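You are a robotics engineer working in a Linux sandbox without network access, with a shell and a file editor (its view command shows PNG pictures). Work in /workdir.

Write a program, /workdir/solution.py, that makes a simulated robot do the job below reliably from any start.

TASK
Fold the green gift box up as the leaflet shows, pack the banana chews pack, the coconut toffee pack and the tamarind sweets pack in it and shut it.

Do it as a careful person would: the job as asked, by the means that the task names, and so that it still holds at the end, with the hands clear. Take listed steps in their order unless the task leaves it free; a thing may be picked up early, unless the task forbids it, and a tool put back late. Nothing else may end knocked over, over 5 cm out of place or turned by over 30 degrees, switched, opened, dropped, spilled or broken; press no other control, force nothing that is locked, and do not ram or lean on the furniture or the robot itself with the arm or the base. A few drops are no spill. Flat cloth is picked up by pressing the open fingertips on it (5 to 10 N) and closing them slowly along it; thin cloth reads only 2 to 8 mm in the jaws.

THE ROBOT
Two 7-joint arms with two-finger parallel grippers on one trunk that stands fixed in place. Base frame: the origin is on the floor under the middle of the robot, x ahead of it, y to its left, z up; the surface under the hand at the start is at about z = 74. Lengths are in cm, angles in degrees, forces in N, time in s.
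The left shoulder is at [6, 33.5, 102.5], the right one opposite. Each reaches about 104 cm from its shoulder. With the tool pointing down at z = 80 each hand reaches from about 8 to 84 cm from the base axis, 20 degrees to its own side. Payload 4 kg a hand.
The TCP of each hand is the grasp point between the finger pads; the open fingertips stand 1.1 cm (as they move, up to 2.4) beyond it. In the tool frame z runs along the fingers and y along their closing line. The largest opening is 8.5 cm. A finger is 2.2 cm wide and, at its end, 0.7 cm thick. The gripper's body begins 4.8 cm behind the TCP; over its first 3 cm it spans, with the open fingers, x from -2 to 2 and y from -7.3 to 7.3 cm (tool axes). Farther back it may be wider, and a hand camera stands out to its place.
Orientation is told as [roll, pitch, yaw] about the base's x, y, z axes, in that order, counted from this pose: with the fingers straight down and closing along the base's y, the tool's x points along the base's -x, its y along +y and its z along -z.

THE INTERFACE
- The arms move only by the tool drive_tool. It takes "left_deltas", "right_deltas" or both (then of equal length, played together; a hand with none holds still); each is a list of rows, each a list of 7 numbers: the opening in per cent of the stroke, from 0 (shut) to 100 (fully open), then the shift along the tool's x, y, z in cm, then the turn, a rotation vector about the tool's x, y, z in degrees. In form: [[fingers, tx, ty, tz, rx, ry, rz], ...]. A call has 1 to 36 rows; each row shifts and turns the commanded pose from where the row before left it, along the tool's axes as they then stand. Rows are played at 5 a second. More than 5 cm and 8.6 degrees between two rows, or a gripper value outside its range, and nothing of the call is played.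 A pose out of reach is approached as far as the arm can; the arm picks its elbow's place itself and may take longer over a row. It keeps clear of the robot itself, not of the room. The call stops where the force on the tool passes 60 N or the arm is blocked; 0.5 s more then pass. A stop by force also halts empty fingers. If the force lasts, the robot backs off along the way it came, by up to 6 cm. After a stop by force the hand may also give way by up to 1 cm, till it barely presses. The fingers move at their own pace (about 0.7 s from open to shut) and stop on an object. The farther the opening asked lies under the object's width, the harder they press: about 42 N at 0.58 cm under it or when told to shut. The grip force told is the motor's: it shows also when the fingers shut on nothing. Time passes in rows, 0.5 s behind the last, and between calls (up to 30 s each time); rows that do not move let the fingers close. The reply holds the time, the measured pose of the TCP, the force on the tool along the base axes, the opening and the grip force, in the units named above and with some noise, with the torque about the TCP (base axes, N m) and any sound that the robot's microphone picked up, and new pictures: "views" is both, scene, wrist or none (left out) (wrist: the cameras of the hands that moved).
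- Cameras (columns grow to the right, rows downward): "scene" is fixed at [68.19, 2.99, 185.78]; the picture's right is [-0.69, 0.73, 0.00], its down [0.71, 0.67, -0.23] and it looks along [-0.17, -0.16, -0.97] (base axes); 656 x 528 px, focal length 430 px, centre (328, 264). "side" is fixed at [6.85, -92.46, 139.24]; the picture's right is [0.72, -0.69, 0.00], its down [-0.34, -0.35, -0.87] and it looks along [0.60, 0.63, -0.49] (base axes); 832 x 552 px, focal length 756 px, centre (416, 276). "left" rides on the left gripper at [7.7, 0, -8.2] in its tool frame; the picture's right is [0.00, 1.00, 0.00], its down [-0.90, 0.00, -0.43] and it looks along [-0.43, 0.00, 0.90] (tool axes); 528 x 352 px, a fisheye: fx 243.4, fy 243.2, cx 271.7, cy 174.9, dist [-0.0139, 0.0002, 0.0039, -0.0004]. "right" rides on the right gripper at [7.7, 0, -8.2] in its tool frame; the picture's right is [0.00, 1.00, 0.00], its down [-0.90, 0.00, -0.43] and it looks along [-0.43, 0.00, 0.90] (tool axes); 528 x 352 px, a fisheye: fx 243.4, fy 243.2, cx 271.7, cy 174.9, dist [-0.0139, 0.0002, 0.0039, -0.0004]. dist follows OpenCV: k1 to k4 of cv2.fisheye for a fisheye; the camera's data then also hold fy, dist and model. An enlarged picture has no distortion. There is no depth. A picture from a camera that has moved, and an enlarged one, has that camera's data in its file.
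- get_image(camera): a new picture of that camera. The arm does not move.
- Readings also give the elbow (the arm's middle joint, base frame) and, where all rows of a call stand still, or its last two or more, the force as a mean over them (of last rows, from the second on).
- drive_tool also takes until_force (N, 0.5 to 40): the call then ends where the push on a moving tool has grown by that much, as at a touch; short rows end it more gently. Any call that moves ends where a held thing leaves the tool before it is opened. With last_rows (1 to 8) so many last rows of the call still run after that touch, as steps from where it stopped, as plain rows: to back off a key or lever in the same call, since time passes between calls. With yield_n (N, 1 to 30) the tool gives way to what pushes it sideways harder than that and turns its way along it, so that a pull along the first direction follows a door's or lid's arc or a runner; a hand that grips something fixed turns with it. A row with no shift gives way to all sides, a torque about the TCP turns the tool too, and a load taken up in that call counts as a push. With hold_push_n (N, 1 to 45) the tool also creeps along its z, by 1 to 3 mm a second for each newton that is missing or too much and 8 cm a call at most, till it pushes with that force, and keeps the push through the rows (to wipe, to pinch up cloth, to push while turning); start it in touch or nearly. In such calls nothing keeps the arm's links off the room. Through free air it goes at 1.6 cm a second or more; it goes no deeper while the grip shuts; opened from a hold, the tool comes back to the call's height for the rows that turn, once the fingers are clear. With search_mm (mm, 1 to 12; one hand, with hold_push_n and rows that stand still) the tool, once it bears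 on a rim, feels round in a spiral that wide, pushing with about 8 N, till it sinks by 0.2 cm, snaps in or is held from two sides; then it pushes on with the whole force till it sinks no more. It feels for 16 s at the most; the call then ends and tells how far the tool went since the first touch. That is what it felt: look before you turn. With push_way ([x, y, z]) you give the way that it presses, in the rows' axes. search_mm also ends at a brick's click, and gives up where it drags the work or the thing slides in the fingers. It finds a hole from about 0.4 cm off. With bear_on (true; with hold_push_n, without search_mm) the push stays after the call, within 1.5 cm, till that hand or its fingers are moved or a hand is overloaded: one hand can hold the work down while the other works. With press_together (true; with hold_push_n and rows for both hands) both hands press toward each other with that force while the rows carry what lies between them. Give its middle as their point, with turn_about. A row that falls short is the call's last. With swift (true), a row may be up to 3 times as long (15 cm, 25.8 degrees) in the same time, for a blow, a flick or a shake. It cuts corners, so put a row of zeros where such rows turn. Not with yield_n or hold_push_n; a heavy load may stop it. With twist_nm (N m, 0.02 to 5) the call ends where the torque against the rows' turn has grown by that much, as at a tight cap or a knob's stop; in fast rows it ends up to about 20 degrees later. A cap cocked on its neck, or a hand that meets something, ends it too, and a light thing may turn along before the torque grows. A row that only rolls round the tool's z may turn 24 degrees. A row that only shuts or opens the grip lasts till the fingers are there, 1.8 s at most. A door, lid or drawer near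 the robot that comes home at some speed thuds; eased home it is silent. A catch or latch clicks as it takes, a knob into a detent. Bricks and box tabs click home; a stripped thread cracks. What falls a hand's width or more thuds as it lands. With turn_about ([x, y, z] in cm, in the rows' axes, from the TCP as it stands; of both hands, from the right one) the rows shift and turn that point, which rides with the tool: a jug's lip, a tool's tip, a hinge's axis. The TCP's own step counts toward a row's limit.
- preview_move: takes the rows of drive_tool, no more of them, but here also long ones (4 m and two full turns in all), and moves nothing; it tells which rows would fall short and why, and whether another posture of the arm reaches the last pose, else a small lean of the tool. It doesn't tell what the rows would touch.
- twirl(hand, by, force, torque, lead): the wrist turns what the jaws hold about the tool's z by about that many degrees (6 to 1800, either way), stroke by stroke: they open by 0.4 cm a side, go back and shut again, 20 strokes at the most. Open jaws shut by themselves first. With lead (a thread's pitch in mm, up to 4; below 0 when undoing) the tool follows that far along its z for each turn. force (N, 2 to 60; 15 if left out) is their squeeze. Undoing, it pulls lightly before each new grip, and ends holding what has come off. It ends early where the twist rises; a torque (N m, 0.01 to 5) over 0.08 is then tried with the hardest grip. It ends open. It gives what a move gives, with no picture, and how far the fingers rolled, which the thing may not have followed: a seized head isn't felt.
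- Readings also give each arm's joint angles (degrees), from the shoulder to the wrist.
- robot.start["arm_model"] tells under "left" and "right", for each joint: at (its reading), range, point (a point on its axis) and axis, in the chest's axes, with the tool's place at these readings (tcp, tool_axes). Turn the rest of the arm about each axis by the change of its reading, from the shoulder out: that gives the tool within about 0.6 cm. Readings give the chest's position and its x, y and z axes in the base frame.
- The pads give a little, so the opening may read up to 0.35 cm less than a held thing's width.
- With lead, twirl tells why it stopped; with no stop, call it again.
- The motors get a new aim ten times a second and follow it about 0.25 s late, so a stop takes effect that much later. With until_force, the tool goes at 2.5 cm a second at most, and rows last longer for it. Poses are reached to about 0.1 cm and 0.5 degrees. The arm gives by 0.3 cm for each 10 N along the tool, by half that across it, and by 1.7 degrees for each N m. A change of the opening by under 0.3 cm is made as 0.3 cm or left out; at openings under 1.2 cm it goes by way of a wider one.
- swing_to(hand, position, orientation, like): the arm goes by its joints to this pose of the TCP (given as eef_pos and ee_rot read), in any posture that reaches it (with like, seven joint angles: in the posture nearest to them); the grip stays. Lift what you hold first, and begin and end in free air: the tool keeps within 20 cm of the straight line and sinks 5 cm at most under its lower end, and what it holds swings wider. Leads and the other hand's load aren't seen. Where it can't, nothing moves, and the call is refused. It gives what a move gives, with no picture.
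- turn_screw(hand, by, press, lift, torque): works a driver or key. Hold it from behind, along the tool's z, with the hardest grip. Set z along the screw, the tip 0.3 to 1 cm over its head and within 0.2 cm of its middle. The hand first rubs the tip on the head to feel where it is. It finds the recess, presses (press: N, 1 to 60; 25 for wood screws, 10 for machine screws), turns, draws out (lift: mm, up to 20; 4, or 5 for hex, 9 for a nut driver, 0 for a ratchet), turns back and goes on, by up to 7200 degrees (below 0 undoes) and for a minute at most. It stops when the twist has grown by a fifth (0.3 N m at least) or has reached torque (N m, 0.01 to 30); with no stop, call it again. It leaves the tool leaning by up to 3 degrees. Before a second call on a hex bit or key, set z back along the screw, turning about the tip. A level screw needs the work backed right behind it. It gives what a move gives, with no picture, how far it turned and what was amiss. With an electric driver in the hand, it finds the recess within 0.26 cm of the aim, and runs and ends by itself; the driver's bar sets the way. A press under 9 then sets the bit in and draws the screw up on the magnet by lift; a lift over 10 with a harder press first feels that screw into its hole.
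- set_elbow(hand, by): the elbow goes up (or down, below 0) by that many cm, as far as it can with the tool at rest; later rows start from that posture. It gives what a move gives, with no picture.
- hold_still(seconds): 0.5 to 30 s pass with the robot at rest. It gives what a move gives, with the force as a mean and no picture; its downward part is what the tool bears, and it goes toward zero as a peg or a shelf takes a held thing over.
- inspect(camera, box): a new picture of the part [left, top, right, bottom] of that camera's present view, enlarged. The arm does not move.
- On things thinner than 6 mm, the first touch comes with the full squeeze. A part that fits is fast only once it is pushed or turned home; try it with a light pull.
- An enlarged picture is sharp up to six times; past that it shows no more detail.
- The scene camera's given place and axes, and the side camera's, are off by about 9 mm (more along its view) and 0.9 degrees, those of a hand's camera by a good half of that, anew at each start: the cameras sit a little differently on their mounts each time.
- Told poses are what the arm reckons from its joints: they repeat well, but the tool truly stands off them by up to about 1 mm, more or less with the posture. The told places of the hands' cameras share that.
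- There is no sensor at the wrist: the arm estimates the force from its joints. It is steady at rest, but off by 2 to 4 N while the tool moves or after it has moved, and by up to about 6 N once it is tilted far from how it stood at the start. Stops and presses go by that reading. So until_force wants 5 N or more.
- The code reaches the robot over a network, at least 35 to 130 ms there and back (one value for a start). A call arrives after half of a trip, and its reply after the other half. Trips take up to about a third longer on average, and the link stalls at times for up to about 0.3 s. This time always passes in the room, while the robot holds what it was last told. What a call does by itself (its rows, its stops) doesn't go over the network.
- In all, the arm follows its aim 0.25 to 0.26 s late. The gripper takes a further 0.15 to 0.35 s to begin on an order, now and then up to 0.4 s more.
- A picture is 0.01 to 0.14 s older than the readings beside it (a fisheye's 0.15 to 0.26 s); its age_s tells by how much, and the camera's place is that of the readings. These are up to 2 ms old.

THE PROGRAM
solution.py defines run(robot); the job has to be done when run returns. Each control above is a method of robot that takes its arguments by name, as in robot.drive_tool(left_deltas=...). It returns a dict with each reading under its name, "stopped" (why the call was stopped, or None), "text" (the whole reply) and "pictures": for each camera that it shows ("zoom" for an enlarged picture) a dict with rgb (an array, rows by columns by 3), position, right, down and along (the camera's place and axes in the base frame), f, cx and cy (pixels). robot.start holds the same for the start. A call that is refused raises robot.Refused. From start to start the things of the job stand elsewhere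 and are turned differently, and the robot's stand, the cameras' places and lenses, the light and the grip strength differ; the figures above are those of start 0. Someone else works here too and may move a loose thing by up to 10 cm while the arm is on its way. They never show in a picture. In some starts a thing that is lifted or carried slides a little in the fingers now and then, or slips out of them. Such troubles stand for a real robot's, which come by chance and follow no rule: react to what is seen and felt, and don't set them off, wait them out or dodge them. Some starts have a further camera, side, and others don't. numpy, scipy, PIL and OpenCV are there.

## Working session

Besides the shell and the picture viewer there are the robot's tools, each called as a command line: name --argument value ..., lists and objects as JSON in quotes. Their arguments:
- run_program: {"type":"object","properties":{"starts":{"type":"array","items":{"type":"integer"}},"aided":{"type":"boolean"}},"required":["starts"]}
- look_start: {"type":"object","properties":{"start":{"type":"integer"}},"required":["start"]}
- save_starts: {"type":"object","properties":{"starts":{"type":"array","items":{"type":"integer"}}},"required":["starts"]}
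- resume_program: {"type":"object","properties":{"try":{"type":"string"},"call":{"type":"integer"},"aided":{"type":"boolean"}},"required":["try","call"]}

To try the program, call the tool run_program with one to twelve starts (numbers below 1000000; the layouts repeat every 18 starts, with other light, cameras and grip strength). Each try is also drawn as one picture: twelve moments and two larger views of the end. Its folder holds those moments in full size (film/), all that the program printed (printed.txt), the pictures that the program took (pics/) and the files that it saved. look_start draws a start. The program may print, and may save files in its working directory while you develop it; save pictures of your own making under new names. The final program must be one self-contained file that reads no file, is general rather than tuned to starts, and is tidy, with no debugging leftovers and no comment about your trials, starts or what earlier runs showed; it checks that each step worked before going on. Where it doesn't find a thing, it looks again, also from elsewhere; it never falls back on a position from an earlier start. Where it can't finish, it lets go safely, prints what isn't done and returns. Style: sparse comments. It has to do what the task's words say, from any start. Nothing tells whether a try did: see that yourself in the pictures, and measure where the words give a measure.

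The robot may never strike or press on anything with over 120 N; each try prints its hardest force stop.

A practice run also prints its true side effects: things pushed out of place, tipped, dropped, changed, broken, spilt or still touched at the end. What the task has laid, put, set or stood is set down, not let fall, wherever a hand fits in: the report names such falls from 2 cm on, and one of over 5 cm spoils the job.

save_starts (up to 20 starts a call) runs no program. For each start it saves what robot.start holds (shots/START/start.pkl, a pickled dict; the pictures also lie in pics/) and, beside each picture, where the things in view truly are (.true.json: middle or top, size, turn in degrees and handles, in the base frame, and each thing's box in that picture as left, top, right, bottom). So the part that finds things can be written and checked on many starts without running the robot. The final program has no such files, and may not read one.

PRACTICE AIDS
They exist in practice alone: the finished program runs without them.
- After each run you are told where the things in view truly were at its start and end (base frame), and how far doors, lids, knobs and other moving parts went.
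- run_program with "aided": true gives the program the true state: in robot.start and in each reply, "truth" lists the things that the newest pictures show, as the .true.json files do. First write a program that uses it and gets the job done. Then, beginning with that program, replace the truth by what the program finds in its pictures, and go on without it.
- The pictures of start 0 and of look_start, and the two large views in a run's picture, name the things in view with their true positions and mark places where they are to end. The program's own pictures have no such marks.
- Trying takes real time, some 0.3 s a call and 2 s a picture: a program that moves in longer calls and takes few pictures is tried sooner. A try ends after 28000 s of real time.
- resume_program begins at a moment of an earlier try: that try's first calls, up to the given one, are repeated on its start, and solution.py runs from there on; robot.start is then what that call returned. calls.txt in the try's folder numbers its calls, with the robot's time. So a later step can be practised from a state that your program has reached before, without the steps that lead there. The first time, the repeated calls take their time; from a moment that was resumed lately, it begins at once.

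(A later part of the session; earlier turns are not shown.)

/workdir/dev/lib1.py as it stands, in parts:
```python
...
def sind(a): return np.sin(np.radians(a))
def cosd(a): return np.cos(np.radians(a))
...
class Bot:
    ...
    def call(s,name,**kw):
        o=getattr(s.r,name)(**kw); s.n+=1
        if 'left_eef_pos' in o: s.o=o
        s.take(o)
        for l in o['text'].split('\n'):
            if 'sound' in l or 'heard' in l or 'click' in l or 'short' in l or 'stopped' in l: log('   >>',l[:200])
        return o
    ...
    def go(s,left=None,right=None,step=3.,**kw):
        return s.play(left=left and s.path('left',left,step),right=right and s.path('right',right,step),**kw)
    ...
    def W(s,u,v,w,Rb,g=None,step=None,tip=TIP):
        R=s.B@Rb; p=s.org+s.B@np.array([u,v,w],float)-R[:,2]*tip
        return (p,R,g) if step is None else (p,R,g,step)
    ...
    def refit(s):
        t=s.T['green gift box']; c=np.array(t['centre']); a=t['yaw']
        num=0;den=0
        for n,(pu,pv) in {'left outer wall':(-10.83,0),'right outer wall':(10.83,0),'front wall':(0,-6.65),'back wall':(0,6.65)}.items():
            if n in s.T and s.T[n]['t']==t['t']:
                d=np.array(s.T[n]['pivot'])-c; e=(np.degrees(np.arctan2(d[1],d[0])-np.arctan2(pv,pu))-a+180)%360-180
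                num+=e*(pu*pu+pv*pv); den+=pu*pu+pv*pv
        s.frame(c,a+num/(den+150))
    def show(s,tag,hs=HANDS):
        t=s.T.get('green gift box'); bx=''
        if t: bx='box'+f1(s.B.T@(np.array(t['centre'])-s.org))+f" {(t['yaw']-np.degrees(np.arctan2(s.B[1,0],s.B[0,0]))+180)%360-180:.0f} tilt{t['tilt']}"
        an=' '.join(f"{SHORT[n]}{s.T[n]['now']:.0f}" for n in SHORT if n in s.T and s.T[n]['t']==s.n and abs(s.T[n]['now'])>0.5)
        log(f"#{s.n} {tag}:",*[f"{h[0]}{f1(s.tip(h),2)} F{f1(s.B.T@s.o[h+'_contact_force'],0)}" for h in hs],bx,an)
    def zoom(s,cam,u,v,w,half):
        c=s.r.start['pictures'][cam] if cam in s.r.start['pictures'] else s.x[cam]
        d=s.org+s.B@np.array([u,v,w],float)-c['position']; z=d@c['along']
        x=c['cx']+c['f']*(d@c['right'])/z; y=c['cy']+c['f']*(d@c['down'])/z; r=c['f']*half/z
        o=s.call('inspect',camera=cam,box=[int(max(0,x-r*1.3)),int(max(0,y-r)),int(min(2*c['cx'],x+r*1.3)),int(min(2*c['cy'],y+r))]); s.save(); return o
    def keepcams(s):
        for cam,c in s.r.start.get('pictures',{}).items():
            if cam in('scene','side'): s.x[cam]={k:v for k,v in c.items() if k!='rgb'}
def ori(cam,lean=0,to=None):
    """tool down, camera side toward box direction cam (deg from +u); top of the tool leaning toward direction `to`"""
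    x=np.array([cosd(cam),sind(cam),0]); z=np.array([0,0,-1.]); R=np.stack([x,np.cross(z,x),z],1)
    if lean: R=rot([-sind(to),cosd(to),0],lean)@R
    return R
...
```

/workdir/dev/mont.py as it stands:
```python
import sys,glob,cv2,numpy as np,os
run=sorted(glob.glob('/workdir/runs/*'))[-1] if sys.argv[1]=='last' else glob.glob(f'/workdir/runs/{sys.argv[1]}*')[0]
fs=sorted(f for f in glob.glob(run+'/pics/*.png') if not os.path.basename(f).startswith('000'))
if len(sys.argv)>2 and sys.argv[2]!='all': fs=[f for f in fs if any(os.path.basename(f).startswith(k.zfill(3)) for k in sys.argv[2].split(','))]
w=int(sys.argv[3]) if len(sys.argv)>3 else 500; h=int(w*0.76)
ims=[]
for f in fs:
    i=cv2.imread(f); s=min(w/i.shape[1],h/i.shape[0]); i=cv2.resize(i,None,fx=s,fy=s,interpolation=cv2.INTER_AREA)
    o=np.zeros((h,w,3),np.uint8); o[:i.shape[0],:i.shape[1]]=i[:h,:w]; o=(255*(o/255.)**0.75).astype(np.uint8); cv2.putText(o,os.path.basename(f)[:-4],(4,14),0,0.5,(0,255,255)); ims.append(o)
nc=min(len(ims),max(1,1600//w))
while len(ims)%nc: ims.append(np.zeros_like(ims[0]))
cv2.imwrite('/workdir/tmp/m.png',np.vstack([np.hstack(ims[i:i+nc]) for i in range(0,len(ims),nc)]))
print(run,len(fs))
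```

run_program --starts '[16]' --aided true

```text
start 16: the program ran to its end; ended at 38 s after 27 calls; force stops 0; side effects: gift box is still touched; picture: runs/008_start16/film.png
truly, at the start (base frame, cm): green gift box middle [52.9, -4.0, 74.1], turned -69.0 degrees; banana chews pack middle [44.2, 39.0, 75.1], turned -81.0 degrees; green gift box inside top [53.2, -3.9, 74.3], turned -69.0 degrees; coconut toffee pack middle [56.3, 27.6, 75.1], turned 3.0 degrees; tamarind sweets pack middle [40.9, -32.8, 75.1], turned -10.0 degrees; green gift box left inner wall middle [45.3, 15.8, 74.1], turned to 0.0 degrees (shut 90.0, open 0.0); green gift box left wall top middle [46.6, 12.5, 74.1], turned to 0.0 degrees (shut 90.0, open 0.0); green gift box front wall middle [43.6, -7.5, 74.1], turned to 0.0 degrees (shut 90.0, open 0.0); green gift box right front ear middle [48.6, -20.1, 74.1], turned to -0.0 degrees (shut 90.0, open 0.0); green gift box left outer wall middle [47.8, 9.2, 74.1], turned to 0.0 degrees (shut 90.0, open 0.0); green gift box left front ear middle [38.9, 5.1, 74.1], turned to -0.0 degrees (shut 90.0, open 0.0); green gift box right outer wall middle [57.9, -17.2, 74.1], turned to 0.0 degrees (shut 90.0, open 0.0); green gift box left back ear middle [57.2, 12.1, 74.1], turned to 0.0 degrees (shut 90.0, open 0.0); green gift box right wall top middle [59.2, -20.5, 74.1], turned to 0.0 degrees (shut 90.0, open 0.0); green gift box right inner wall middle [60.4, -23.8, 74.1], turned to 0.0 degrees (shut 90.0, open 0.0); green gift box back wall middle [62.1, -0.5, 74.1], turned to -0.0 degrees (shut 90.0, open 0.0)
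truly, at the end (base frame, cm): green gift box middle [53.0, -4.1, 74.2], turned -69.0 degrees; banana chews pack middle [44.2, 39.0, 75.1], turned -81.0 degrees; green gift box inside top [53.4, -4.0, 74.3], turned -69.0 degrees; coconut toffee pack middle [56.3, 27.6, 75.1], turned 3.0 degrees; tamarind sweets pack middle [40.9, -32.8, 75.1], turned -10.0 degrees; green gift box back wall middle [62.3, -0.6, 74.1], turned to 0.0 degrees (shut 90.0, open 0.0); green gift box front wall middle [43.8, -7.6, 74.2], turned to -0.0 degrees (shut 90.0, open 0.0); green gift box right front ear middle [48.7, -20.2, 74.2], turned to 0.0 degrees (shut 90.0, open 0.0); green gift box right back ear middle [67.0, -13.2, 74.1], turned to 0.0 degrees (shut 90.0, open 0.0); green gift box right outer wall middle [58.0, -17.3, 74.2], turned to 0.0 degrees (shut 90.0, open 0.0); green gift box lid middle [71.3, 2.9, 74.2], turned to -0.0 degrees (shut 90.0, open 0.0); green gift box right wall top middle [59.3, -20.6, 74.2], turned to -0.0 degrees (shut 90.0, open 0.0); green gift box left back ear middle [57.3, 12.0, 74.2], turned to 0.0 degrees (shut 90.0, open 0.0); green gift box right lid wing middle [75.8, -8.4, 74.1], turned to 0.0 degrees (shut 90.0, open 0.0); green gift box left outer wall middle [48.0, 9.1, 74.2], turned to 0.0 degrees (shut 90.0, open 0.0); green gift box left front ear middle [39.0, 5.0, 74.2], turned to -0.0 degrees (shut 90.0, open 0.0)
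truly, parts that move: green gift box left inner wall turns from 90 (shut) to 0 (open) degrees: 0 at the start, 0 to 0 on the way, 0 at the end; green gift box left wall top turns from 90 (shut) to 0 (open) degrees: 0 at the start, 0 to 0 on the way, 0 at the end; green gift box front wall turns from 90 (shut) to 0 (open) degrees: 0 at the start, 0 to 0 on the way, -0 at the end; green gift box right front ear turns from 90 (shut) to 0 (open) degrees: -0 at the start, -0 to -0 on the way, 0 at the end; green gift box left outer wall turns from 90 (shut) to 0 (open) degrees: 0 at the start, 0 to 0 on the way, 0 at the end; green gift box left front ear turns from 90 (shut) to 0 (open) degrees: -0 at the start, -0 to -0 on the way, -0 at the end; green gift box right outer wall turns from 90 (shut) to 0 (open) degrees: 0 at the start, 0 to 0 on the way, 0 at the end; green gift box left back ear turns from 90 (shut) to 0 (open) degrees: 0 at the start, 0 to 0 on the way, 0 at the end
```

```bash
cd /workdir; cat $(ls -d runs/* | tail -1)/log.txt; python3 dev/mont.py last
```

```text
#3 down: l[3.09 5.08 0.54] F[-5 -5 26] r[4.97 -9.69 -0.03] F[-1 0 0] box[0.0 0.0 0.1] 0 tilt0 
#4 down0.3: l[3.09 5.08 0.54] F[-5 -6 26] r[4.93 -9.63 -0.36] F[-1 0 0] box[0.0 0.0 0.1] 0 tilt0 
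#5 down0.15: l[3.10 5.09 0.54] F[-5 -5 26] r[4.99 -9.67 -0.49] F[-1 -1 1] box[0.0 0.0 0.1] 0 tilt0 
#6 down0.0: l[3.11 5.09 0.54] F[-5 -5 26] r[4.98 -9.68 -0.56] F[-1 0 2] box[0.0 0.0 0.2] 0 tilt0 
#7 down: l[3.12 5.09 0.54] F[-4 -5 26] r[4.97 -9.67 -0.54] F[-1 -0 -1] box[0.0 0.0 0.2] -0 tilt0 
#8 in: l[3.14 5.10 0.54] F[-4 -5 26] r[4.98 -8.40 -0.44] F[1 0 1] box[0.0 0.0 0.1] -0 tilt0 
#9 arc3: l[3.14 5.10 0.54] F[-4 -5 26] r[5.03 -8.41 -0.16] F[-2 0 -1] box[0.0 0.0 0.2] -0 tilt0 
#10 arc6: l[3.14 5.11 0.54] F[-4 -5 26] r[4.99 -8.34 0.17] F[-0 -1 -1] box[0.0 0.0 0.2] -0 tilt0 
#11 arc9: l[3.14 5.11 0.54] F[-4 -5 26] r[4.99 -8.30 0.53] F[-1 0 -0] box[0.1 -0.0 0.2] -0 tilt0 
#12 arc12: l[3.15 5.11 0.54] F[-4 -5 26] r[5.00 -8.24 0.83] F[-1 -0 0] box[0.1 -0.0 0.2] -0 tilt0 
#13 arc16: l[3.15 5.11 0.54] F[-4 -5 26] r[4.96 -8.14 1.31] F[-2 1 -1] box[0.1 -0.0 0.2] -0 tilt0 
#14 arc22: l[3.16 5.13 0.52] F[-4 -5 26] r[5.01 -7.92 1.89] F[-0 1 -2] box[0.1 -0.0 0.2] -0 tilt0 
#15 arc30: l[3.16 5.13 0.52] F[-4 -5 26] r[4.97 -7.50 2.70] F[-0 0 0] box[0.1 0.1 0.2] -0 tilt0 
#16 off: l[3.17 5.14 0.52] F[-3 -5 26] r[4.95 -10.64 2.44] F[-2 -0 0] box[0.1 0.1 0.2] -0 tilt0 
#17 down: l[3.04 5.10 0.52] F[-3 -4 26] r[5.00 -9.71 -0.46] F[-1 0 1] box[0.0 0.0 0.2] 0 tilt0 
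#18 in: l[3.04 5.09 0.52] F[-3 -4 25] r[4.98 -8.12 -0.46] F[-1 -2 2] box[0.0 0.0 0.2] 0 tilt0 
#19 arc3: l[3.05 5.10 0.52] F[-3 -5 26] r[4.94 -7.95 -0.21] F[-1 1 -1] box[0.0 0.0 0.2] 0 tilt0 
#20 arc6: l[3.05 5.10 0.52] F[-3 -4 26] r[4.99 -7.98 0.08] F[-1 0 -0] box[0.0 0.0 0.2] 0 tilt0 
#21 arc9: l[3.05 5.10 0.52] F[-3 -5 26] r[4.96 -7.93 0.50] F[-1 0 -1] box[0.0 0.0 0.2] 0 tilt0 
#22 arc12: l[3.05 5.12 0.52] F[-3 -4 25] r[4.94 -7.90 0.81] F[0 1 -0] box[0.0 0.0 0.2] 0 tilt0 
#23 arc16: l[3.07 5.11 0.52] F[-3 -4 25] r[4.91 -7.73 1.28] F[-0 0 -0] box[0.0 0.0 0.2] 0 tilt0 
#24 arc22: l[3.07 5.11 0.52] F[-3 -4 25] r[4.96 -7.51 1.93] F[-1 -1 0] box[0.0 0.0 0.2] 0 tilt0 
#25 arc30: l[3.07 5.12 0.52] F[-2 -4 25] r[5.00 -7.14 2.65] F[0 -0 -0] box[0.0 0.0 0.2] 0 tilt0 
#26 off: l[3.08 5.12 0.52] F[-2 -4 25] r[5.00 -10.64 2.35] F[-1 1 -0] box[0.0 0.0 0.2] 0 tilt0 
/workdir/runs/008_start16 2
```

```bash
cd /workdir; cat > dev/e5.py <<'EOF'
def run(robot):
    b = Bot(robot); b.keepcams(); b.refit(); W=b.W
    OL=ori(-90,0,180); OR=ori(180)
    b.go(left=[W(-3,0,14,OL,100)],right=[W(26.5,0,14,OR,0)])
    b.zoom('scene',10,-3,0,14); b.refit()
    b.go(left=[W(0,-3,2,OL,100),W(0,-3,-2.2,OL,100,0.5)],right=[W(26.5,0,4,OR,0),W(26.5,0,0.3,OR,0,1)]); b.show('down')
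    def lift(v,ue,L,pre,angs,name):
        b.refit()
        b.go(right=[W(ue+2,v,3,OR,0),W(ue+2,v,0.3,OR,0,1),W(ue+2,v,-0.1,OR,0,0.2)]); b.show('down')
        u0=ue+1.1-pre
        b.go(right=[W(u0,v,-0.1,OR,0,0.3)]); b.show('in')
        for a in angs:
            b.go(right=[W(u0-L*(1-cosd(a)),v,-0.1+L*sind(a),OR,0,0.3)]); b.show(f'arc{a}')
        b.zoom('side',15,-3,3,14)
        b.go(right=[W(ue+2,v,3,OR,0,0.5)]); b.show('off')
    lift(0,24.3,13.5,0.7,(2,4,6,9,13,18,25),'RO')
    b.go(right=[W(27,-9.5,3,OR,0)])
    lift(-9.5,16.7,6.2,0.7,(4,8,12,18,25,35),'RFE')
    b.zoom('scene',10,-3,0,14)
EOF
cat dev/lib1.py dev/e5.py > solution.py
```

```text
(no output)
```

run_program --starts '[16]' --aided true

```text
start 16: the program ran to its end; ended at 35 s after 26 calls; force stops 0; side effects: gift box is still touched; picture: runs/009_start16/film.png
truly, at the start (base frame, cm): green gift box middle [52.9, -4.0, 74.1], turned -69.0 degrees; banana chews pack middle [44.2, 39.0, 75.1], turned -81.0 degrees; green gift box inside top [53.2, -3.9, 74.3], turned -69.0 degrees; coconut toffee pack middle [56.3, 27.6, 75.1], turned 3.0 degrees; tamarind sweets pack middle [40.9, -32.8, 75.1], turned -10.0 degrees; green gift box left inner wall middle [45.3, 15.8, 74.1], turned to 0.0 degrees (shut 90.0, open 0.0); green gift box left wall top middle [46.6, 12.5, 74.1], turned to 0.0 degrees (shut 90.0, open 0.0); green gift box front wall middle [43.6, -7.5, 74.1], turned to 0.0 degrees (shut 90.0, open 0.0); green gift box right front ear middle [48.6, -20.1, 74.1], turned to -0.0 degrees (shut 90.0, open 0.0); green gift box left outer wall middle [47.8, 9.2, 74.1], turned to 0.0 degrees (shut 90.0, open 0.0); green gift box left front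 ear middle [38.9, 5.1, 74.1], turned to -0.0 degrees (shut 90.0, open 0.0); green gift box right outer wall middle [57.9, -17.2, 74.1], turned to 0.0 degrees (shut 90.0, open 0.0); green gift box left back ear middle [57.2, 12.1, 74.1], turned to 0.0 degrees (shut 90.0, open 0.0); green gift box right wall top middle [59.2, -20.5, 74.1], turned to 0.0 degrees (shut 90.0, open 0.0); green gift box right inner wall middle [60.4, -23.8, 74.1], turned to 0.0 degrees (shut 90.0, open 0.0); green gift box back wall middle [62.1, -0.5, 74.1], turned to -0.0 degrees (shut 90.0, open 0.0)
truly, at the end (base frame, cm): green gift box middle [52.9, -4.0, 74.1], turned -69.0 degrees; banana chews pack middle [44.2, 39.0, 75.1], turned -81.0 degrees; green gift box inside top [53.3, -3.9, 74.3], turned -69.0 degrees; coconut toffee pack middle [56.3, 27.6, 75.1], turned 3.0 degrees; tamarind sweets pack middle [40.9, -32.8, 75.1], turned -10.0 degrees; green gift box front wall middle [43.7, -7.5, 74.1], turned to 0.0 degrees (shut 90.0, open 0.0); green gift box right front ear middle [48.5, -20.0, 74.8], turned to 13.5 degrees (shut 90.0, open 0.0); green gift box right wall top middle [59.2, -20.5, 74.2], turned to -0.3 degrees (shut 90.0, open 0.0); green gift box right inner wall middle [60.5, -23.8, 74.2], turned to -0.2 degrees (shut 90.0, open 0.0); green gift box right outer wall middle [57.9, -17.2, 74.2], turned to 0.3 degrees (shut 90.0, open 0.0); green gift box back wall middle [62.2, -0.5, 74.1], turned to -0.0 degrees (shut 90.0, open 0.0); green gift box left outer wall middle [47.9, 9.2, 74.1], turned to 0.0 degrees (shut 90.0, open 0.0); green gift box left front ear middle [39.0, 5.1, 74.2], turned to 0.0 degrees (shut 90.0, open 0.0); green gift box left wall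 top middle [46.6, 12.5, 74.2], turned to -0.0 degrees (shut 90.0, open 0.0); green gift box right back ear middle [66.8, -13.1, 74.2], turned to 0.0 degrees (shut 90.0, open 0.0); green gift box left back ear middle [57.2, 12.1, 74.1], turned to 0.0 degrees (shut 90.0, open 0.0)
truly, parts that move: green gift box left inner wall turns from 90 (shut) to 0 (open) degrees: 0 at the start, 0 to 0 on the way, 0 at the end; green gift box left wall top turns from 90 (shut) to 0 (open) degrees: 0 at the start, 0 to 0 on the way, -0 at the end; green gift box front wall turns from 90 (shut) to 0 (open) degrees: 0 at the start, 0 to 0 on the way, 0 at the end; green gift box right front ear turns from 90 (shut) to 0 (open) degrees: -0 at the start, -0 to 36.7 on the way, 13.5 at the end; green gift box left outer wall turns from 90 (shut) to 0 (open) degrees: 0 at the start, 0 to 0 on the way, 0 at the end; green gift box left front ear turns from 90 (shut) to 0 (open) degrees: -0 at the start, -0 to -0 on the way, 0 at the end; green gift box right outer wall turns from 90 (shut) to 0 (open) degrees: 0 at the start, 0 to 4.9 on the way, 0.3 at the end; green gift box left back ear turns from 90 (shut) to 0 (open) degrees: 0 at the start, 0 to 0 on the way, 0 at the end
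```

```bash
cd /workdir; cat $(ls -d runs/* | tail -1)/log.txt; python3 dev/mont.py last
```

```text
#3 down: l[0.11 -2.95 -1.09] F[-3 -4 19] r[26.50 -0.01 0.38] F[-1 -0 -1] box[0.0 0.0 0.1] 0 tilt0 
#4 down: l[0.13 -2.94 -1.10] F[-3 -4 19] r[26.24 -0.01 0.02] F[0 -0 0] box[0.0 0.0 0.1] 0 tilt0 
#5 in: l[0.14 -2.95 -1.10] F[-3 -4 19] r[25.32 -0.02 0.01] F[7 -1 -0] box[0.0 0.0 0.1] 0 tilt0 
#6 arc2: l[0.14 -2.95 -1.10] F[-3 -4 19] r[25.32 -0.02 0.49] F[8 0 0] box[0.0 0.0 0.1] 0 tilt0 RO1 RT1 RI1
#7 arc4: l[0.14 -2.95 -1.10] F[-3 -4 19] r[25.26 -0.03 1.01] F[7 -0 -1] box[0.0 0.0 0.1] 0 tilt0 RO2 RT3 RI3
#8 arc6: l[0.14 -2.95 -1.10] F[-3 -4 19] r[25.22 -0.03 1.43] F[6 0 -1] box[0.0 0.0 0.1] 0 tilt0 RO2 RT4 RI4
#9 arc9: l[0.14 -2.95 -1.10] F[-3 -4 19] r[25.05 -0.03 2.16] F[5 0 -0] box[0.0 0.0 0.1] 0 tilt0 RO2 RT7 RI7
#10 arc13: l[0.14 -2.95 -1.10] F[-3 -4 19] r[24.83 -0.05 3.05] F[4 1 0] box[0.0 0.0 0.1] 0 tilt0 RO5 RT9 RI8
#11 arc18: l[0.15 -2.94 -1.10] F[-3 -4 19] r[24.06 -0.02 4.17] F[-1 -0 -0] box[0.0 0.0 0.1] 0 tilt0 
#12 arc25: l[0.15 -2.94 -1.10] F[-3 -4 19] r[23.45 -0.00 5.75] F[0 -0 -0] box[0.0 0.0 0.1] 0 tilt0 
#14 off: l[0.15 -2.93 -1.10] F[-3 -4 19] r[26.32 -0.02 3.01] F[-2 1 -0] box[0.0 0.0 0.1] 0 tilt0 
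#16 down: l[0.16 -2.94 -1.10] F[-3 -4 19] r[18.71 -9.47 -0.09] F[-1 0 0] box[0.0 0.0 0.1] -0 tilt0 
#17 in: l[0.16 -2.93 -1.11] F[-3 -4 19] r[17.76 -9.42 -0.07] F[8 1 1] box[0.0 0.0 0.1] -0 tilt0 
#18 arc4: l[0.16 -2.93 -1.11] F[-3 -4 19] r[17.73 -9.42 0.35] F[8 2 -1] box[0.0 0.0 0.1] -0 tilt0 RFE4
#19 arc8: l[0.16 -2.93 -1.11] F[-3 -4 19] r[17.68 -9.44 0.83] F[8 1 -1] box[0.0 0.0 0.1] -0 tilt0 RFE8
#20 arc12: l[0.16 -2.93 -1.11] F[-3 -4 19] r[17.60 -9.43 1.18] F[9 1 -1] box[0.0 0.0 0.1] -0 tilt0 RFE12
#21 arc18: l[0.16 -2.93 -1.11] F[-3 -4 19] r[17.44 -9.43 1.91] F[9 2 0] box[0.0 0.0 0.1] -0 tilt0 RFE18
#22 arc25: l[0.15 -2.92 -1.11] F[-3 -4 19] r[17.17 -9.44 2.61] F[9 0 2] box[0.0 0.0 0.1] -0 tilt0 RFE25
#23 arc35: l[0.15 -2.92 -1.11] F[-3 -4 19] r[16.56 -9.44 3.68] F[9 -1 4] box[0.0 0.0 0.1] -0 tilt0 RFE37
#25 off: l[0.15 -2.92 -1.11] F[-3 -4 19] r[18.68 -9.45 2.98] F[-1 -1 -2] box[0.0 0.0 0.1] -0 tilt0 RFE14
/workdir/runs/009_start16 4
```

```bash
cd /workdir; cat > dev/e6.py <<'EOF'
RESUME='009_start16'
def run(robot):
    b = Bot(robot); W=b.W
    OR=ori(180)
    def arc(h0,v,L,a,r,pre=0.):
        if a<=90:
            s=L*cosd(a)+0.15*sind(a)-pre; w=min(L*sind(a)-0.1,r)
        else:
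            s=r*cosd(a)+0.15*sind(a); w=r*sind(a)-0.15*cosd(a)
        return W(h0+s+1.1,v,w,OR,0,0.6)
    b.go(right=[W(18.5,-9.5,0.8,OR,0)])
    b.go(right=[arc(10.5,-9.5,6.2,a,3.2,0.5) if a>20 else W(17.2,-9.5,0.8,OR,0,0.4) for a in (14,25,35,45)]); b.show('45')
    last=45
    for A in (60,90,110,130,150):
        b.go(right=[arc(10.5,-9.5,6.2,a,4.5 if a>=90 else 3.2) for a in range(50,A+1,10)]); b.show(f'to{A}')
        b.go(right=[arc(10.5,-9.5,6.2,a,4.5 if a>=90 else 3.2) for a in range(A,49,-10)]+[W(18.5,-9.5,3,OR,0,1)]); b.show('off')
        if A==110:
            b.call('hold_still',seconds=15); b.show('15s')
            b.go(right=[arc(10.5,-9.5,6.2,a,4.5 if a>=90 else 3.2) for a in range(50,A+1,10)]); b.show(f'to{A}')
            b.call('hold_still',seconds=15); b.show('held 15s')
            b.go(right=[arc(10.5,-9.5,6.2,a,4.5 if a>=90 else 3.2) for a in range(A,49,-10)]+[W(18.5,-9.5,3,OR,0,1)]); b.show('off')
    b.zoom('side',10,-3,3,14)
    # side wall
    b.go(right=[W(26.5,0,3,OR,0),W(26.5,0,0.3,OR,0,1),W(26.5,0,-0.1,OR,0,0.2)])
    b.go(right=[W(24.7,0,-0.1,OR,0,0.3)]); b.show('in')
    for (u,w) in ((24.5,1.5),(24.1,3),(23.3,4.2),(22.3,5.0),(21,5.2),(19,5.2),(17,5.2),(15,5.2),(13,5.2),(12.1,5.2)):
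        b.go(right=[W(u,0,w,OR,0,0.4)]); b.show('arc')
    b.zoom('side',10,-3,3,14)
    b.go(right=[W(25,0,5.2,OR,0,1)]); b.show('off')
    b.zoom('side',10,-3,3,14)
EOF
cat dev/lib1.py dev/e6.py > solution.py
```

```text
(no output)
```

resume_program --try "009_start16" --call 25 --aided true

```text
start 16: the program ran to its end; ended at 136 s after 32 calls; force stops 0; side effects: gift box is still touched; picture: runs/010_start16/film.png
truly, at the start (base frame, cm): green gift box middle [52.9, -4.0, 74.1], turned -69.0 degrees; banana chews pack middle [44.2, 39.0, 75.1], turned -81.0 degrees; green gift box inside top [53.2, -3.9, 74.3], turned -69.0 degrees; coconut toffee pack middle [56.3, 27.6, 75.1], turned 3.0 degrees; tamarind sweets pack middle [40.9, -32.8, 75.1], turned -10.0 degrees; green gift box left inner wall middle [45.3, 15.8, 74.1], turned to 0.0 degrees (shut 90.0, open 0.0); green gift box left wall top middle [46.6, 12.5, 74.1], turned to 0.0 degrees (shut 90.0, open 0.0); green gift box front wall middle [43.6, -7.5, 74.1], turned to 0.0 degrees (shut 90.0, open 0.0); green gift box right front ear middle [48.6, -20.1, 74.1], turned to -0.0 degrees (shut 90.0, open 0.0); green gift box left outer wall middle [47.8, 9.2, 74.1], turned to 0.0 degrees (shut 90.0, open 0.0); green gift box left front ear middle [38.9, 5.1, 74.1], turned to -0.0 degrees (shut 90.0, open 0.0); green gift box right outer wall middle [57.9, -17.2, 74.1], turned to 0.0 degrees (shut 90.0, open 0.0); green gift box left back ear middle [57.2, 12.1, 74.1], turned to 0.0 degrees (shut 90.0, open 0.0); green gift box right wall top middle [59.2, -20.5, 74.1], turned to 0.0 degrees (shut 90.0, open 0.0); green gift box right inner wall middle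 [60.4, -23.8, 74.1], turned to 0.0 degrees (shut 90.0, open 0.0); green gift box back wall middle [62.1, -0.5, 74.1], turned to -0.0 degrees (shut 90.0, open 0.0)
truly, at the end (base frame, cm): green gift box middle [53.0, -4.2, 74.1], turned -69.0 degrees; banana chews pack middle [44.2, 39.0, 75.1], turned -81.0 degrees; green gift box inside top [53.4, -4.0, 74.3], turned -69.0 degrees; coconut toffee pack middle [56.3, 27.6, 75.1], turned 3.0 degrees; tamarind sweets pack middle [40.9, -32.8, 75.1], turned -10.0 degrees; green gift box front wall middle [43.8, -7.7, 74.2], turned to 0.1 degrees (shut 90.0, open 0.0); green gift box right inner wall middle [60.7, -24.0, 74.2], turned to -0.1 degrees (shut 90.0, open 0.0); green gift box right wall top middle [59.4, -20.7, 74.2], turned to -0.2 degrees (shut 90.0, open 0.0); green gift box right outer wall middle [58.1, -17.3, 74.2], turned to 0.2 degrees (shut 90.0, open 0.0); green gift box back wall middle [62.3, -0.6, 74.1], turned to -0.0 degrees (shut 90.0, open 0.0); green gift box left outer wall middle [48.0, 9.0, 74.2], turned to 0.0 degrees (shut 90.0, open 0.0); green gift box left front ear middle [39.1, 4.9, 74.2], turned to 0.0 degrees (shut 90.0, open 0.0); green gift box right front ear middle [48.7, -20.0, 75.5], turned to 26.4 degrees (shut 90.0, open 0.0); green gift box right back ear middle [67.0, -13.2, 74.2], turned to 0.0 degrees (shut 90.0, open 0.0); green gift box left wall top middle [46.7, 12.3, 74.2], turned to -0.0 degrees (shut 90.0, open 0.0); green gift box left back ear middle [57.3, 11.9, 74.2], turned to 0.0 degrees (shut 90.0, open 0.0)
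truly, parts that move: green gift box left inner wall turns from 90 (shut) to 0 (open) degrees: 0 at the start, 0 to 0 on the way, 0 at the end; green gift box left wall top turns from 90 (shut) to 0 (open) degrees: 0 at the start, 0 to 0 on the way, -0 at the end; green gift box front wall turns from 90 (shut) to 0 (open) degrees: 0 at the start, 0 to 0.1 on the way, 0.1 at the end; green gift box right front ear turns from 90 (shut) to 0 (open) degrees: -0 at the start, -0 to 59.9 on the way, 26.4 at the end; green gift box left outer wall turns from 90 (shut) to 0 (open) degrees: 0 at the start, 0 to 0 on the way, 0 at the end; green gift box left front ear turns from 90 (shut) to 0 (open) degrees: -0 at the start, -0 to -0 on the way, 0 at the end; green gift box right outer wall turns from 90 (shut) to 0 (open) degrees: 0 at the start, 0 to 4.9 on the way, 0.2 at the end; green gift box left back ear turns from 90 (shut) to 0 (open) degrees: 0 at the start, 0 to 0 on the way, 0 at the end
```

```bash
cd /workdir; cat $(ls -d runs/* | tail -1)/log.txt; python3 dev/mont.py last
```

```text
resumed 26 35.2 35.2
#28 45: l[0.15 -2.95 -1.11] F[-3 -3 19] r[15.62 -9.44 3.14] F[2 1 -2] box[0.0 0.0 0.1] -0 tilt0 RFE50
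#29 to60: l[0.15 -2.95 -1.11] F[-3 -3 19] r[14.75 -9.48 3.18] F[1 -1 -1] box[0.0 0.0 0.1] -0 tilt0 RFE60
#30 off: l[0.15 -2.95 -1.11] F[-3 -3 18] r[18.48 -9.43 2.92] F[-0 2 -1] box[0.0 0.0 0.1] -0 tilt0 RFE28
#31 to90: l[-0.17 -2.92 -1.08] F[-18 -5 22] r[12.59 -9.70 3.97] F[14 2 -10] box[0.0 0.1 0.1] -0 tilt0 RFE27
#32 off: l[0.09 -2.83 -1.22] F[-3 -3 18] r[18.38 -9.48 2.94] F[-1 1 -0] box[0.0 0.1 0.1] -0 tilt0 RFE26
   >> stopped in row 15 (left hand): the held thing left the tool; the commanded pose is now the measured one
#33 to110: l[-0.04 -2.83 -0.87] F[3 -1 4] r[12.51 -9.68 3.91] F[-1 1 -2] box[0.0 0.1 0.1] -0 tilt0 RFE26
#34 off: l[-0.09 -2.77 -0.92] F[2 0 2] r[18.55 -9.47 3.06] F[-2 1 -1] box[0.0 0.1 0.1] -0 tilt0 RFE26
#35 15s: l[-0.08 -2.79 -0.92] F[2 0 2] r[18.53 -9.48 3.05] F[-2 1 -1] box[0.0 0.1 0.1] -0 tilt0 RFE26
#36 to110: l[-0.49 -2.83 -0.79] F[-12 -2 5] r[10.99 -9.53 4.08] F[14 -0 -4] box[0.0 0.1 0.2] -0 tilt0 RFE26
#37 held 15s: l[-0.46 -2.81 -0.78] F[-12 -3 6] r[10.97 -9.50 4.08] F[14 -0 -4] box[0.0 0.1 0.1] -0 tilt0 RFE26
#38 off: l[-0.11 -2.79 -0.90] F[1 -0 4] r[18.49 -9.55 3.07] F[-2 -0 -1] box[0.0 0.1 0.1] -0 tilt0 RFE26
#39 to130: l[-0.82 -2.79 -0.93] F[-19 -1 7] r[9.82 -9.47 3.71] F[21 -2 2] box[-0.1 0.1 0.1] -0 tilt0 RFE26
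#40 off: l[-0.13 -2.74 -0.91] F[1 0 3] r[18.52 -9.51 3.11] F[-0 1 -2] box[0.0 0.1 0.1] -0 tilt0 RFE26
   >> right hand out of reach, approached as far as the arm can: row 24 (row 24: the arm would meet the other arm; short by 0.4 cm and 0.0 degrees)
#41 to150: l[-0.87 -2.75 -0.96] F[-21 -1 6] r[9.67 -9.43 3.59] F[22 -3 3] box[-0.0 0.2 0.1] -0 tilt0 RFE26
   >> right hand out of reach, approached as far as the arm can: row 1 (row 1: the arm would meet the other arm; short by 0.6 cm and 1.0 degrees)
#42 off: l[-0.86 -2.76 -0.96] F[-21 -1 5] r[9.65 -9.43 3.59] F[21 -3 3] box[-0.0 0.2 0.1] -0 tilt0 RFE26
#45 in: l[-0.15 -2.87 -1.04] F[1 1 2] r[23.72 0.06 0.61] F[0 1 -0] box[0.3 0.1 0.1] -0 tilt0 RFE26
#46 arc: l[-0.15 -2.88 -1.04] F[2 1 2] r[23.38 0.03 2.20] F[-1 0 -1] box[0.3 0.1 0.1] -0 tilt0 RFE26
#47 arc: l[-0.15 -2.88 -1.04] F[2 1 2] r[22.90 0.06 3.66] F[0 -1 -1] box[0.3 0.1 0.1] -0 tilt0 RFE26
#48 arc: l[-0.15 -2.88 -1.04] F[2 1 2] r[22.03 0.12 4.84] F[-0 0 -1] box[0.3 0.1 0.1] -0 tilt0 RFE26
#49 arc: l[-0.15 -2.88 -1.04] F[2 1 2] r[20.97 0.10 5.57] F[-0 0 -1] box[0.3 0.1 0.1] -0 tilt0 RFE26
#50 arc: l[-0.15 -2.88 -1.04] F[1 1 2] r[19.69 0.09 5.67] F[-1 0 -0] box[0.3 0.1 0.1] -0 tilt0 RFE26
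#51 arc: l[-0.15 -2.88 -1.04] F[2 1 2] r[17.63 0.02 5.50] F[0 -1 -0] box[0.3 0.1 0.1] -0 tilt0 RFE26
#52 arc: l[-0.15 -2.88 -1.04] F[2 1 2] r[15.69 0.05 5.36] F[-1 0 -1] box[0.3 0.1 0.1] -0 tilt0 RFE26
#53 arc: l[-0.15 -2.88 -1.04] F[2 1 2] r[13.71 0.01 5.17] F[-0 1 -2] box[0.2 0.0 0.1] -0 tilt0 RFE26
#54 arc: l[-0.25 -2.86 -1.01] F[-3 -1 4] r[12.01 -0.05 5.09] F[5 2 0] box[0.2 0.0 0.1] -0 tilt0 RFE26
#55 arc: l[-0.41 -2.83 -1.04] F[-6 -3 5] r[11.41 -0.06 5.01] F[9 2 -1] box[0.2 0.0 0.1] -0 tilt0 RFE26
#57 off: l[-0.16 -2.89 -1.03] F[2 -2 2] r[23.60 0.17 5.94] F[-1 1 0] box[0.2 0.0 0.1] -0 tilt0 RFE26
/workdir/runs/010_start16 3
```

View /workdir/tmp/m.png

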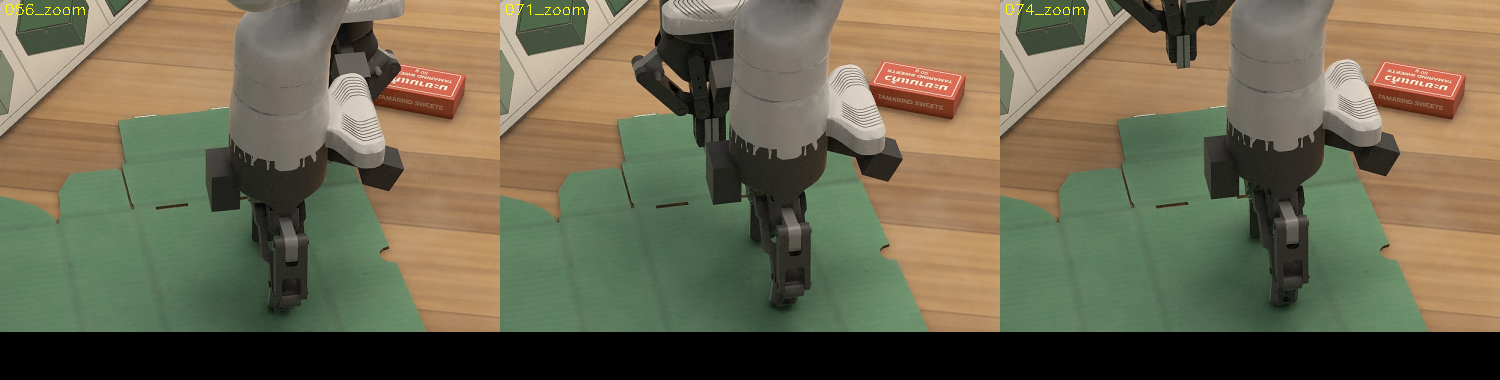

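```bash
cd /workdir; cat > dev/e6.py <<'EOF'
def run(robot):
    b = Bot(robot); b.keepcams(); b.refit(); W=b.W
    OL=ori(-90,8,180); OR=ori(-90)
    b.go(left=[W(-7,0,14,OL,0)],right=[W(18.5,-9.5,14,OR,0)])
    b.zoom('scene',10,-3,0,14); b.refit()
    b.go(left=[W(-6,-5,2,OL,0),W(-6,-5,-1.2,OL,0,0.5)],right=[W(18.5,-9.5,4,OR,0),W(18.5,-9.5,0.3,OR,0,1),W(18.5,-9.5,-0.1,OR,0,0.2)]); b.show('down')
    def arc(h0,v,L,a,r,pre=0.):
        if a<=90:
            s=L*cosd(a)+0.15*sind(a)-pre+(0.65 if a<50 else 1.3); w=min(L*sind(a)-0.1,r)
        else:
            s=r*cosd(a)+0.15*sind(a)+0.9; w=r*sind(a)-0.15*cosd(a)
        return W(h0+s,v,w,OR,0,0.6)
    b.go(right=[arc(10.5,-9.5,6.2,0,4,0.6)]); b.show('in')
    b.go(right=[arc(10.5,-9.5,6.2,a,4,0.6) for a in (5,10,15,20,25,30,35,40,45)]); b.show('45')
    for A in (70,90,110,130,150,170):
        b.go(right=[arc(10.5,-9.5,6.2,a,4.5 if a>=90 else 4) for a in range(50,A+1,10)]); b.show(f'to{A}')
        b.go(right=[arc(10.5,-9.5,6.2,a,4.5 if a>=90 else 4) for a in range(A,49,-10)]+[W(18.5,-9.5,4,OR,0,1)]); b.show('off')
        if A==110:
            b.call('hold_still',seconds=15); b.show('15s')
            b.go(right=[arc(10.5,-9.5,6.2,a,4.5 if a>=90 else 4) for a in range(50,A+1,10)]); b.show(f'to{A}')
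            b.call('hold_still',seconds=15); b.show('held 15s')
            b.go(right=[arc(10.5,-9.5,6.2,a,4.5 if a>=90 else 4) for a in range(A,49,-10)]+[W(18.5,-9.5,4,OR,0,1)]); b.show('off')
    b.call('hold_still',seconds=25); b.show('25s')
    b.zoom('scene',10,-3,3,14); b.refit()
    b.go(right=[W(26.5,0,3,OR,0),W(26.5,0,0.3,OR,0,1),W(26.5,0,-0.1,OR,0,0.2)])
    b.go(right=[W(24.3,0,-0.1,OR,0,0.3)]); b.show('in')
    for (u,w) in ((24.1,1.5),(23.6,3),(22.8,4.2),(21.8,5.0),(20.5,5.2),(19,5.2),(17,5.2),(15,5.2),(13,5.2),(12.1,5.2)):
        b.go(right=[W(u,0,w,OR,0,0.4)]); b.show('arc')
    b.zoom('scene',10,-3,3,14)
    b.go(right=[W(25,0,5.2,OR,0,1)]); b.show('off')
    b.zoom('scene',10,-3,3,14)
EOF
cat dev/lib1.py dev/e6.py > solution.py; python3 - <<'EOF'
import os,subprocess
for gl in ('egl','osmesa','glfw'):
    r=subprocess.run(['python3','-c','import mujoco;print(mujoco.__version__);m=mujoco.MjModel.from_xml_string("<mujoco><worldbody><geom size=\'1\'/></worldbody></mujoco>");r=mujoco.Renderer(m,100,100);d=mujoco.MjData(m);r.update_scene(d);print(r.render().shape)'],env=dict(os.environ,MUJOCO_GL=gl),capture_output=True,text=True)
    print(gl,r.stdout,r.stderr[-200:])
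EOF
which gcc g++ cc clang; python3 -c "import numba" 
```

```text
egl  ine 87, in <module>
    raw_eglQueryString = _p.PLATFORM.EGL.eglQueryString
                         ^^^^^^^^^^^^^^^^^^^^^^^^^^^^^^
AttributeError: 'NoneType' object has no attribute 'eglQueryString'

osmesa  line 4, in <module>
    _error_checker = _ErrorChecker( _p, _p.GL.glGetError )
                                        ^^^^^^^^^^^^^^^^
AttributeError: 'NoneType' object has no attribute 'glGetError'

glfw 3.10.0
 ^^^^^^^^
mujoco.FatalError: an OpenGL platform library has not been loaded into this process, this most likely means that a valid OpenGL context has not been created before mjr_makeContext was called
which: no gcc in (/usr/local/sbin:/usr/local/bin:/usr/sbin:/usr/bin:/sbin:/bin)
which: no g++ in (/usr/local/sbin:/usr/local/bin:/usr/sbin:/usr/bin:/sbin:/bin)
which: no cc in (/usr/local/sbin:/usr/local/bin:/usr/sbin:/usr/bin:/sbin:/bin)
which: no clang in (/usr/local/sbin:/usr/local/bin:/usr/sbin:/usr/bin:/sbin:/bin)
Traceback (most recent call last):
  File "<string>", line 1, in <module>
    import numba
ModuleNotFoundError: No module named 'numba'
```

run_program --starts '[16]' --aided true

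```text
start 16: the program ran to its end; ended at 147 s after 38 calls; force stops 0; side effects: gift box is still touched; picture: runs/011_start16/film.png
truly, at the start (base frame, cm): green gift box middle [52.9, -4.0, 74.1], turned -69.0 degrees; banana chews pack middle [44.2, 39.0, 75.1], turned -81.0 degrees; green gift box inside top [53.2, -3.9, 74.3], turned -69.0 degrees; coconut toffee pack middle [56.3, 27.6, 75.1], turned 3.0 degrees; tamarind sweets pack middle [40.9, -32.8, 75.1], turned -10.0 degrees; green gift box left inner wall middle [45.3, 15.8, 74.1], turned to 0.0 degrees (shut 90.0, open 0.0); green gift box left wall top middle [46.6, 12.5, 74.1], turned to 0.0 degrees (shut 90.0, open 0.0); green gift box front wall middle [43.6, -7.5, 74.1], turned to 0.0 degrees (shut 90.0, open 0.0); green gift box right front ear middle [48.6, -20.1, 74.1], turned to -0.0 degrees (shut 90.0, open 0.0); green gift box left outer wall middle [47.8, 9.2, 74.1], turned to 0.0 degrees (shut 90.0, open 0.0); green gift box left front ear middle [38.9, 5.1, 74.1], turned to -0.0 degrees (shut 90.0, open 0.0); green gift box right outer wall middle [57.9, -17.2, 74.1], turned to 0.0 degrees (shut 90.0, open 0.0); green gift box left back ear middle [57.2, 12.1, 74.1], turned to 0.0 degrees (shut 90.0, open 0.0); green gift box right wall top middle [59.2, -20.5, 74.1], turned to 0.0 degrees (shut 90.0, open 0.0); green gift box right inner wall middle [60.4, -23.8, 74.1], turned to 0.0 degrees (shut 90.0, open 0.0); green gift box back wall middle [62.1, -0.5, 74.1], turned to -0.0 degrees (shut 90.0, open 0.0)
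truly, at the end (base frame, cm): green gift box middle [53.1, -4.2, 74.1], turned -69.0 degrees; banana chews pack middle [44.2, 39.0, 75.1], turned -81.0 degrees; green gift box inside top [53.5, -4.1, 74.3], turned -69.0 degrees; coconut toffee pack middle [56.3, 27.6, 75.1], turned 3.0 degrees; tamarind sweets pack middle [40.9, -32.8, 75.1], turned -10.0 degrees; green gift box right inner wall middle [60.2, -22.9, 76.8], turned to 37.4 degrees (shut 90.0, open 0.0); green gift box front wall middle [43.9, -7.7, 74.2], turned to 0.0 degrees (shut 90.0, open 0.0); green gift box left front ear middle [39.1, 4.9, 74.2], turned to 0.0 degrees (shut 90.0, open 0.0); green gift box left outer wall middle [48.1, 9.0, 74.2], turned to 0.1 degrees (shut 90.0, open 0.0); green gift box right wall top middle [59.4, -20.7, 74.2], turned to 14.6 degrees (shut 90.0, open 0.0); green gift box left wall top middle [46.8, 12.3, 74.2], turned to -0.0 degrees (shut 90.0, open 0.0); green gift box right outer wall middle [58.1, -17.4, 74.2], turned to -0.0 degrees (shut 90.0, open 0.0); green gift box left inner wall middle [45.5, 15.6, 74.2], turned to -0.0 degrees (shut 90.0, open 0.0); green gift box back wall middle [62.4, -0.7, 74.2], turned to -0.0 degrees (shut 90.0, open 0.0); green gift box left back ear middle [57.4, 11.9, 74.2], turned to 0.0 degrees (shut 90.0, open 0.0); green gift box right front ear middle [48.7, -20.2, 75.0], turned to 17.4 degrees (shut 90.0, open 0.0)
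truly, parts that move: green gift box left inner wall turns from 90 (shut) to 0 (open) degrees: 0 at the start, 0 to 0 on the way, -0 at the end; green gift box left wall top turns from 90 (shut) to 0 (open) degrees: 0 at the start, 0 to 0 on the way, -0 at the end; green gift box front wall turns from 90 (shut) to 0 (open) degrees: 0 at the start, 0 to 0 on the way, 0 at the end; green gift box right front ear turns from 90 (shut) to 0 (open) degrees: -0 at the start, -0 to 44.2 on the way, 17.4 at the end; green gift box left outer wall turns from 90 (shut) to 0 (open) degrees: 0 at the start, 0 to 0.1 on the way, 0.1 at the end; green gift box left front ear turns from 90 (shut) to 0 (open) degrees: -0 at the start, -0 to -0 on the way, 0 at the end; green gift box right outer wall turns from 90 (shut) to 0 (open) degrees: 0 at the start, -0.2 to 4 on the way, -0 at the end; green gift box left back ear turns from 90 (shut) to 0 (open) degrees: 0 at the start, 0 to 0 on the way, 0 at the end
```

```bash
cd /workdir; cat $(ls -d runs/* | tail -1)/log.txt; python3 dev/mont.py last
```

```text
#3 down: l[-5.96 -4.94 0.23] F[-7 -5 27] r[18.47 -9.51 -0.02] F[0 0 0] box[0.0 0.0 0.1] 0 tilt0 
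#4 in: l[-5.95 -4.93 0.23] F[-7 -5 27] r[17.21 -9.48 0.01] F[6 1 -1] box[0.0 0.0 0.1] 0 tilt0 
#5 45: l[-5.95 -4.93 0.23] F[-6 -5 27] r[15.45 -9.52 4.27] F[6 -1 5] box[0.0 0.0 0.1] 0 tilt0 RFE44
#6 to70: l[-5.93 -4.93 0.23] F[-6 -5 27] r[14.08 -9.58 4.09] F[0 0 -0] box[0.0 0.0 0.1] 0 tilt0 RFE18
#7 off: l[-5.93 -4.92 0.23] F[-6 -4 27] r[18.47 -9.56 4.06] F[-1 0 -1] box[0.0 0.0 0.1] 0 tilt0 RFE18
#8 to90: l[-5.92 -4.92 0.23] F[-5 -4 27] r[11.92 -9.53 4.58] F[-0 -0 0] box[0.1 -0.0 0.1] 0 tilt0 RFE18
#9 off: l[-5.90 -4.91 0.23] F[-5 -4 27] r[18.53 -9.56 4.09] F[-0 0 -1] box[0.1 -0.0 0.1] 0 tilt0 RFE18
#10 to110: l[-5.89 -4.91 0.23] F[-5 -4 27] r[10.03 -9.55 4.35] F[-2 -0 1] box[0.1 -0.0 0.1] 0 tilt0 RFE18
#11 off: l[-5.89 -4.91 0.22] F[-5 -4 27] r[18.50 -9.53 4.06] F[-0 1 -1] box[0.1 0.1 0.1] 0 tilt0 RFE18
#12 15s: l[-5.83 -4.88 0.22] F[-4 -3 26] r[18.51 -9.51 4.07] F[-0 1 -1] box[0.1 0.1 0.1] 0 tilt0 RFE18
#13 to110: l[-5.82 -4.87 0.22] F[-4 -4 26] r[10.06 -9.53 4.38] F[1 0 -1] box[0.1 0.1 0.1] 0 tilt0 RFE18
#14 held 15s: l[-5.80 -4.87 0.22] F[-3 -3 26] r[10.06 -9.54 4.39] F[1 1 -1] box[0.1 0.1 0.1] 0 tilt0 RFE18
#15 off: l[-5.79 -4.86 0.22] F[-3 -3 26] r[18.54 -9.51 4.02] F[-1 1 0] box[0.2 0.0 0.1] 0 tilt0 RFE18
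#16 to130: l[-5.78 -4.86 0.22] F[-3 -3 26] r[8.64 -9.52 3.64] F[1 -1 -0] box[0.2 0.0 0.1] 0 tilt0 RFE18
#17 off: l[-5.78 -4.86 0.22] F[-3 -3 26] r[18.57 -9.50 4.02] F[-2 2 -1] box[0.2 0.0 0.1] 0 tilt0 RFE18
#18 to150: l[-5.77 -4.85 0.22] F[-3 -3 25] r[7.62 -9.56 2.47] F[-1 1 -1] box[0.2 0.0 0.1] 0 tilt0 RFE18
#19 off: l[-5.75 -4.84 0.22] F[-2 -3 25] r[18.59 -9.53 4.04] F[-1 2 -1] box[0.2 0.0 0.1] 0 tilt0 RFE18
#20 to170: l[-5.75 -4.84 0.22] F[-2 -3 25] r[7.03 -9.54 0.98] F[0 -1 -0] box[0.3 0.1 0.1] 0 tilt0 RFE18
#21 off: l[-5.74 -4.84 0.22] F[-2 -3 25] r[18.59 -9.57 3.99] F[-1 1 -0] box[0.3 0.1 0.1] 0 tilt0 RFE18
#22 25s: l[-5.69 -4.83 0.24] F[-2 -3 25] r[18.57 -9.56 3.99] F[-1 1 0] box[0.3 0.1 0.1] 0 tilt0 RFE18
#25 in: l[-5.95 -4.94 0.24] F[-2 -3 25] r[24.79 -0.05 0.00] F[5 -0 -0] box[0.0 0.0 0.1] 0 tilt0 RFE18
#26 arc: l[-5.95 -4.94 0.24] F[-2 -3 25] r[24.64 -0.04 1.55] F[6 2 -0] box[0.0 0.0 0.1] 0 tilt0 RFE18 RO3 RT4 RI4
#27 arc: l[-5.95 -4.94 0.24] F[-2 -3 25] r[24.17 -0.05 3.13] F[5 -0 0] box[0.0 0.0 0.1] 0 tilt0 RFE18 RO4 RT10 RI10
#28 arc: l[-5.95 -4.94 0.24] F[-1 -3 25] r[23.39 -0.04 4.38] F[7 -0 1] box[0.0 0.0 0.1] 0 tilt0 RFE18 RO3 RT20 RI15
#29 arc: l[-5.95 -4.94 0.24] F[-1 -3 25] r[22.33 -0.03 5.24] F[3 -0 2] box[0.0 0.0 0.1] 0 tilt0 RFE18 RT35 RI16
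#30 arc: l[-5.95 -4.94 0.24] F[-1 -2 24] r[21.26 -0.03 5.86] F[8 -1 8] box[0.0 0.0 0.1] 0 tilt0 RFE18 RT42 RI19
#31 arc: l[-5.96 -4.93 0.24] F[-1 -2 24] r[19.63 -0.03 6.30] F[7 -4 17] box[0.0 0.0 0.1] 0 tilt0 RFE17 RT25 RI54
#32 arc: l[-5.95 -4.94 0.24] F[-1 -3 25] r[17.00 0.04 5.85] F[-1 1 9] box[0.0 0.0 0.1] 0 tilt0 RFE17 RT23 RI83
#33 arc: l[-5.95 -4.94 0.24] F[-1 -3 25] r[15.08 -0.08 5.30] F[0 1 1] box[0.0 0.0 0.1] 0 tilt0 RFE17 RO2 RT36 RI88
#34 arc: l[-5.95 -4.94 0.24] F[-1 -3 25] r[13.05 -0.05 5.31] F[0 1 0] box[0.0 0.0 0.1] 0 tilt0 RFE17 RT18 RI47
#35 arc: l[-5.95 -4.94 0.24] F[-1 -3 25] r[12.18 -0.08 5.25] F[-0 1 0] box[0.0 0.0 0.1] 0 tilt0 RFE17 RT18 RI47
#37 off: l[-5.95 -4.94 0.24] F[-1 -3 25] r[25.02 0.01 5.27] F[-2 0 -1] box[0.0 0.0 0.1] 0 tilt0 RFE17 RT15 RI37
/workdir/runs/011_start16 4
```

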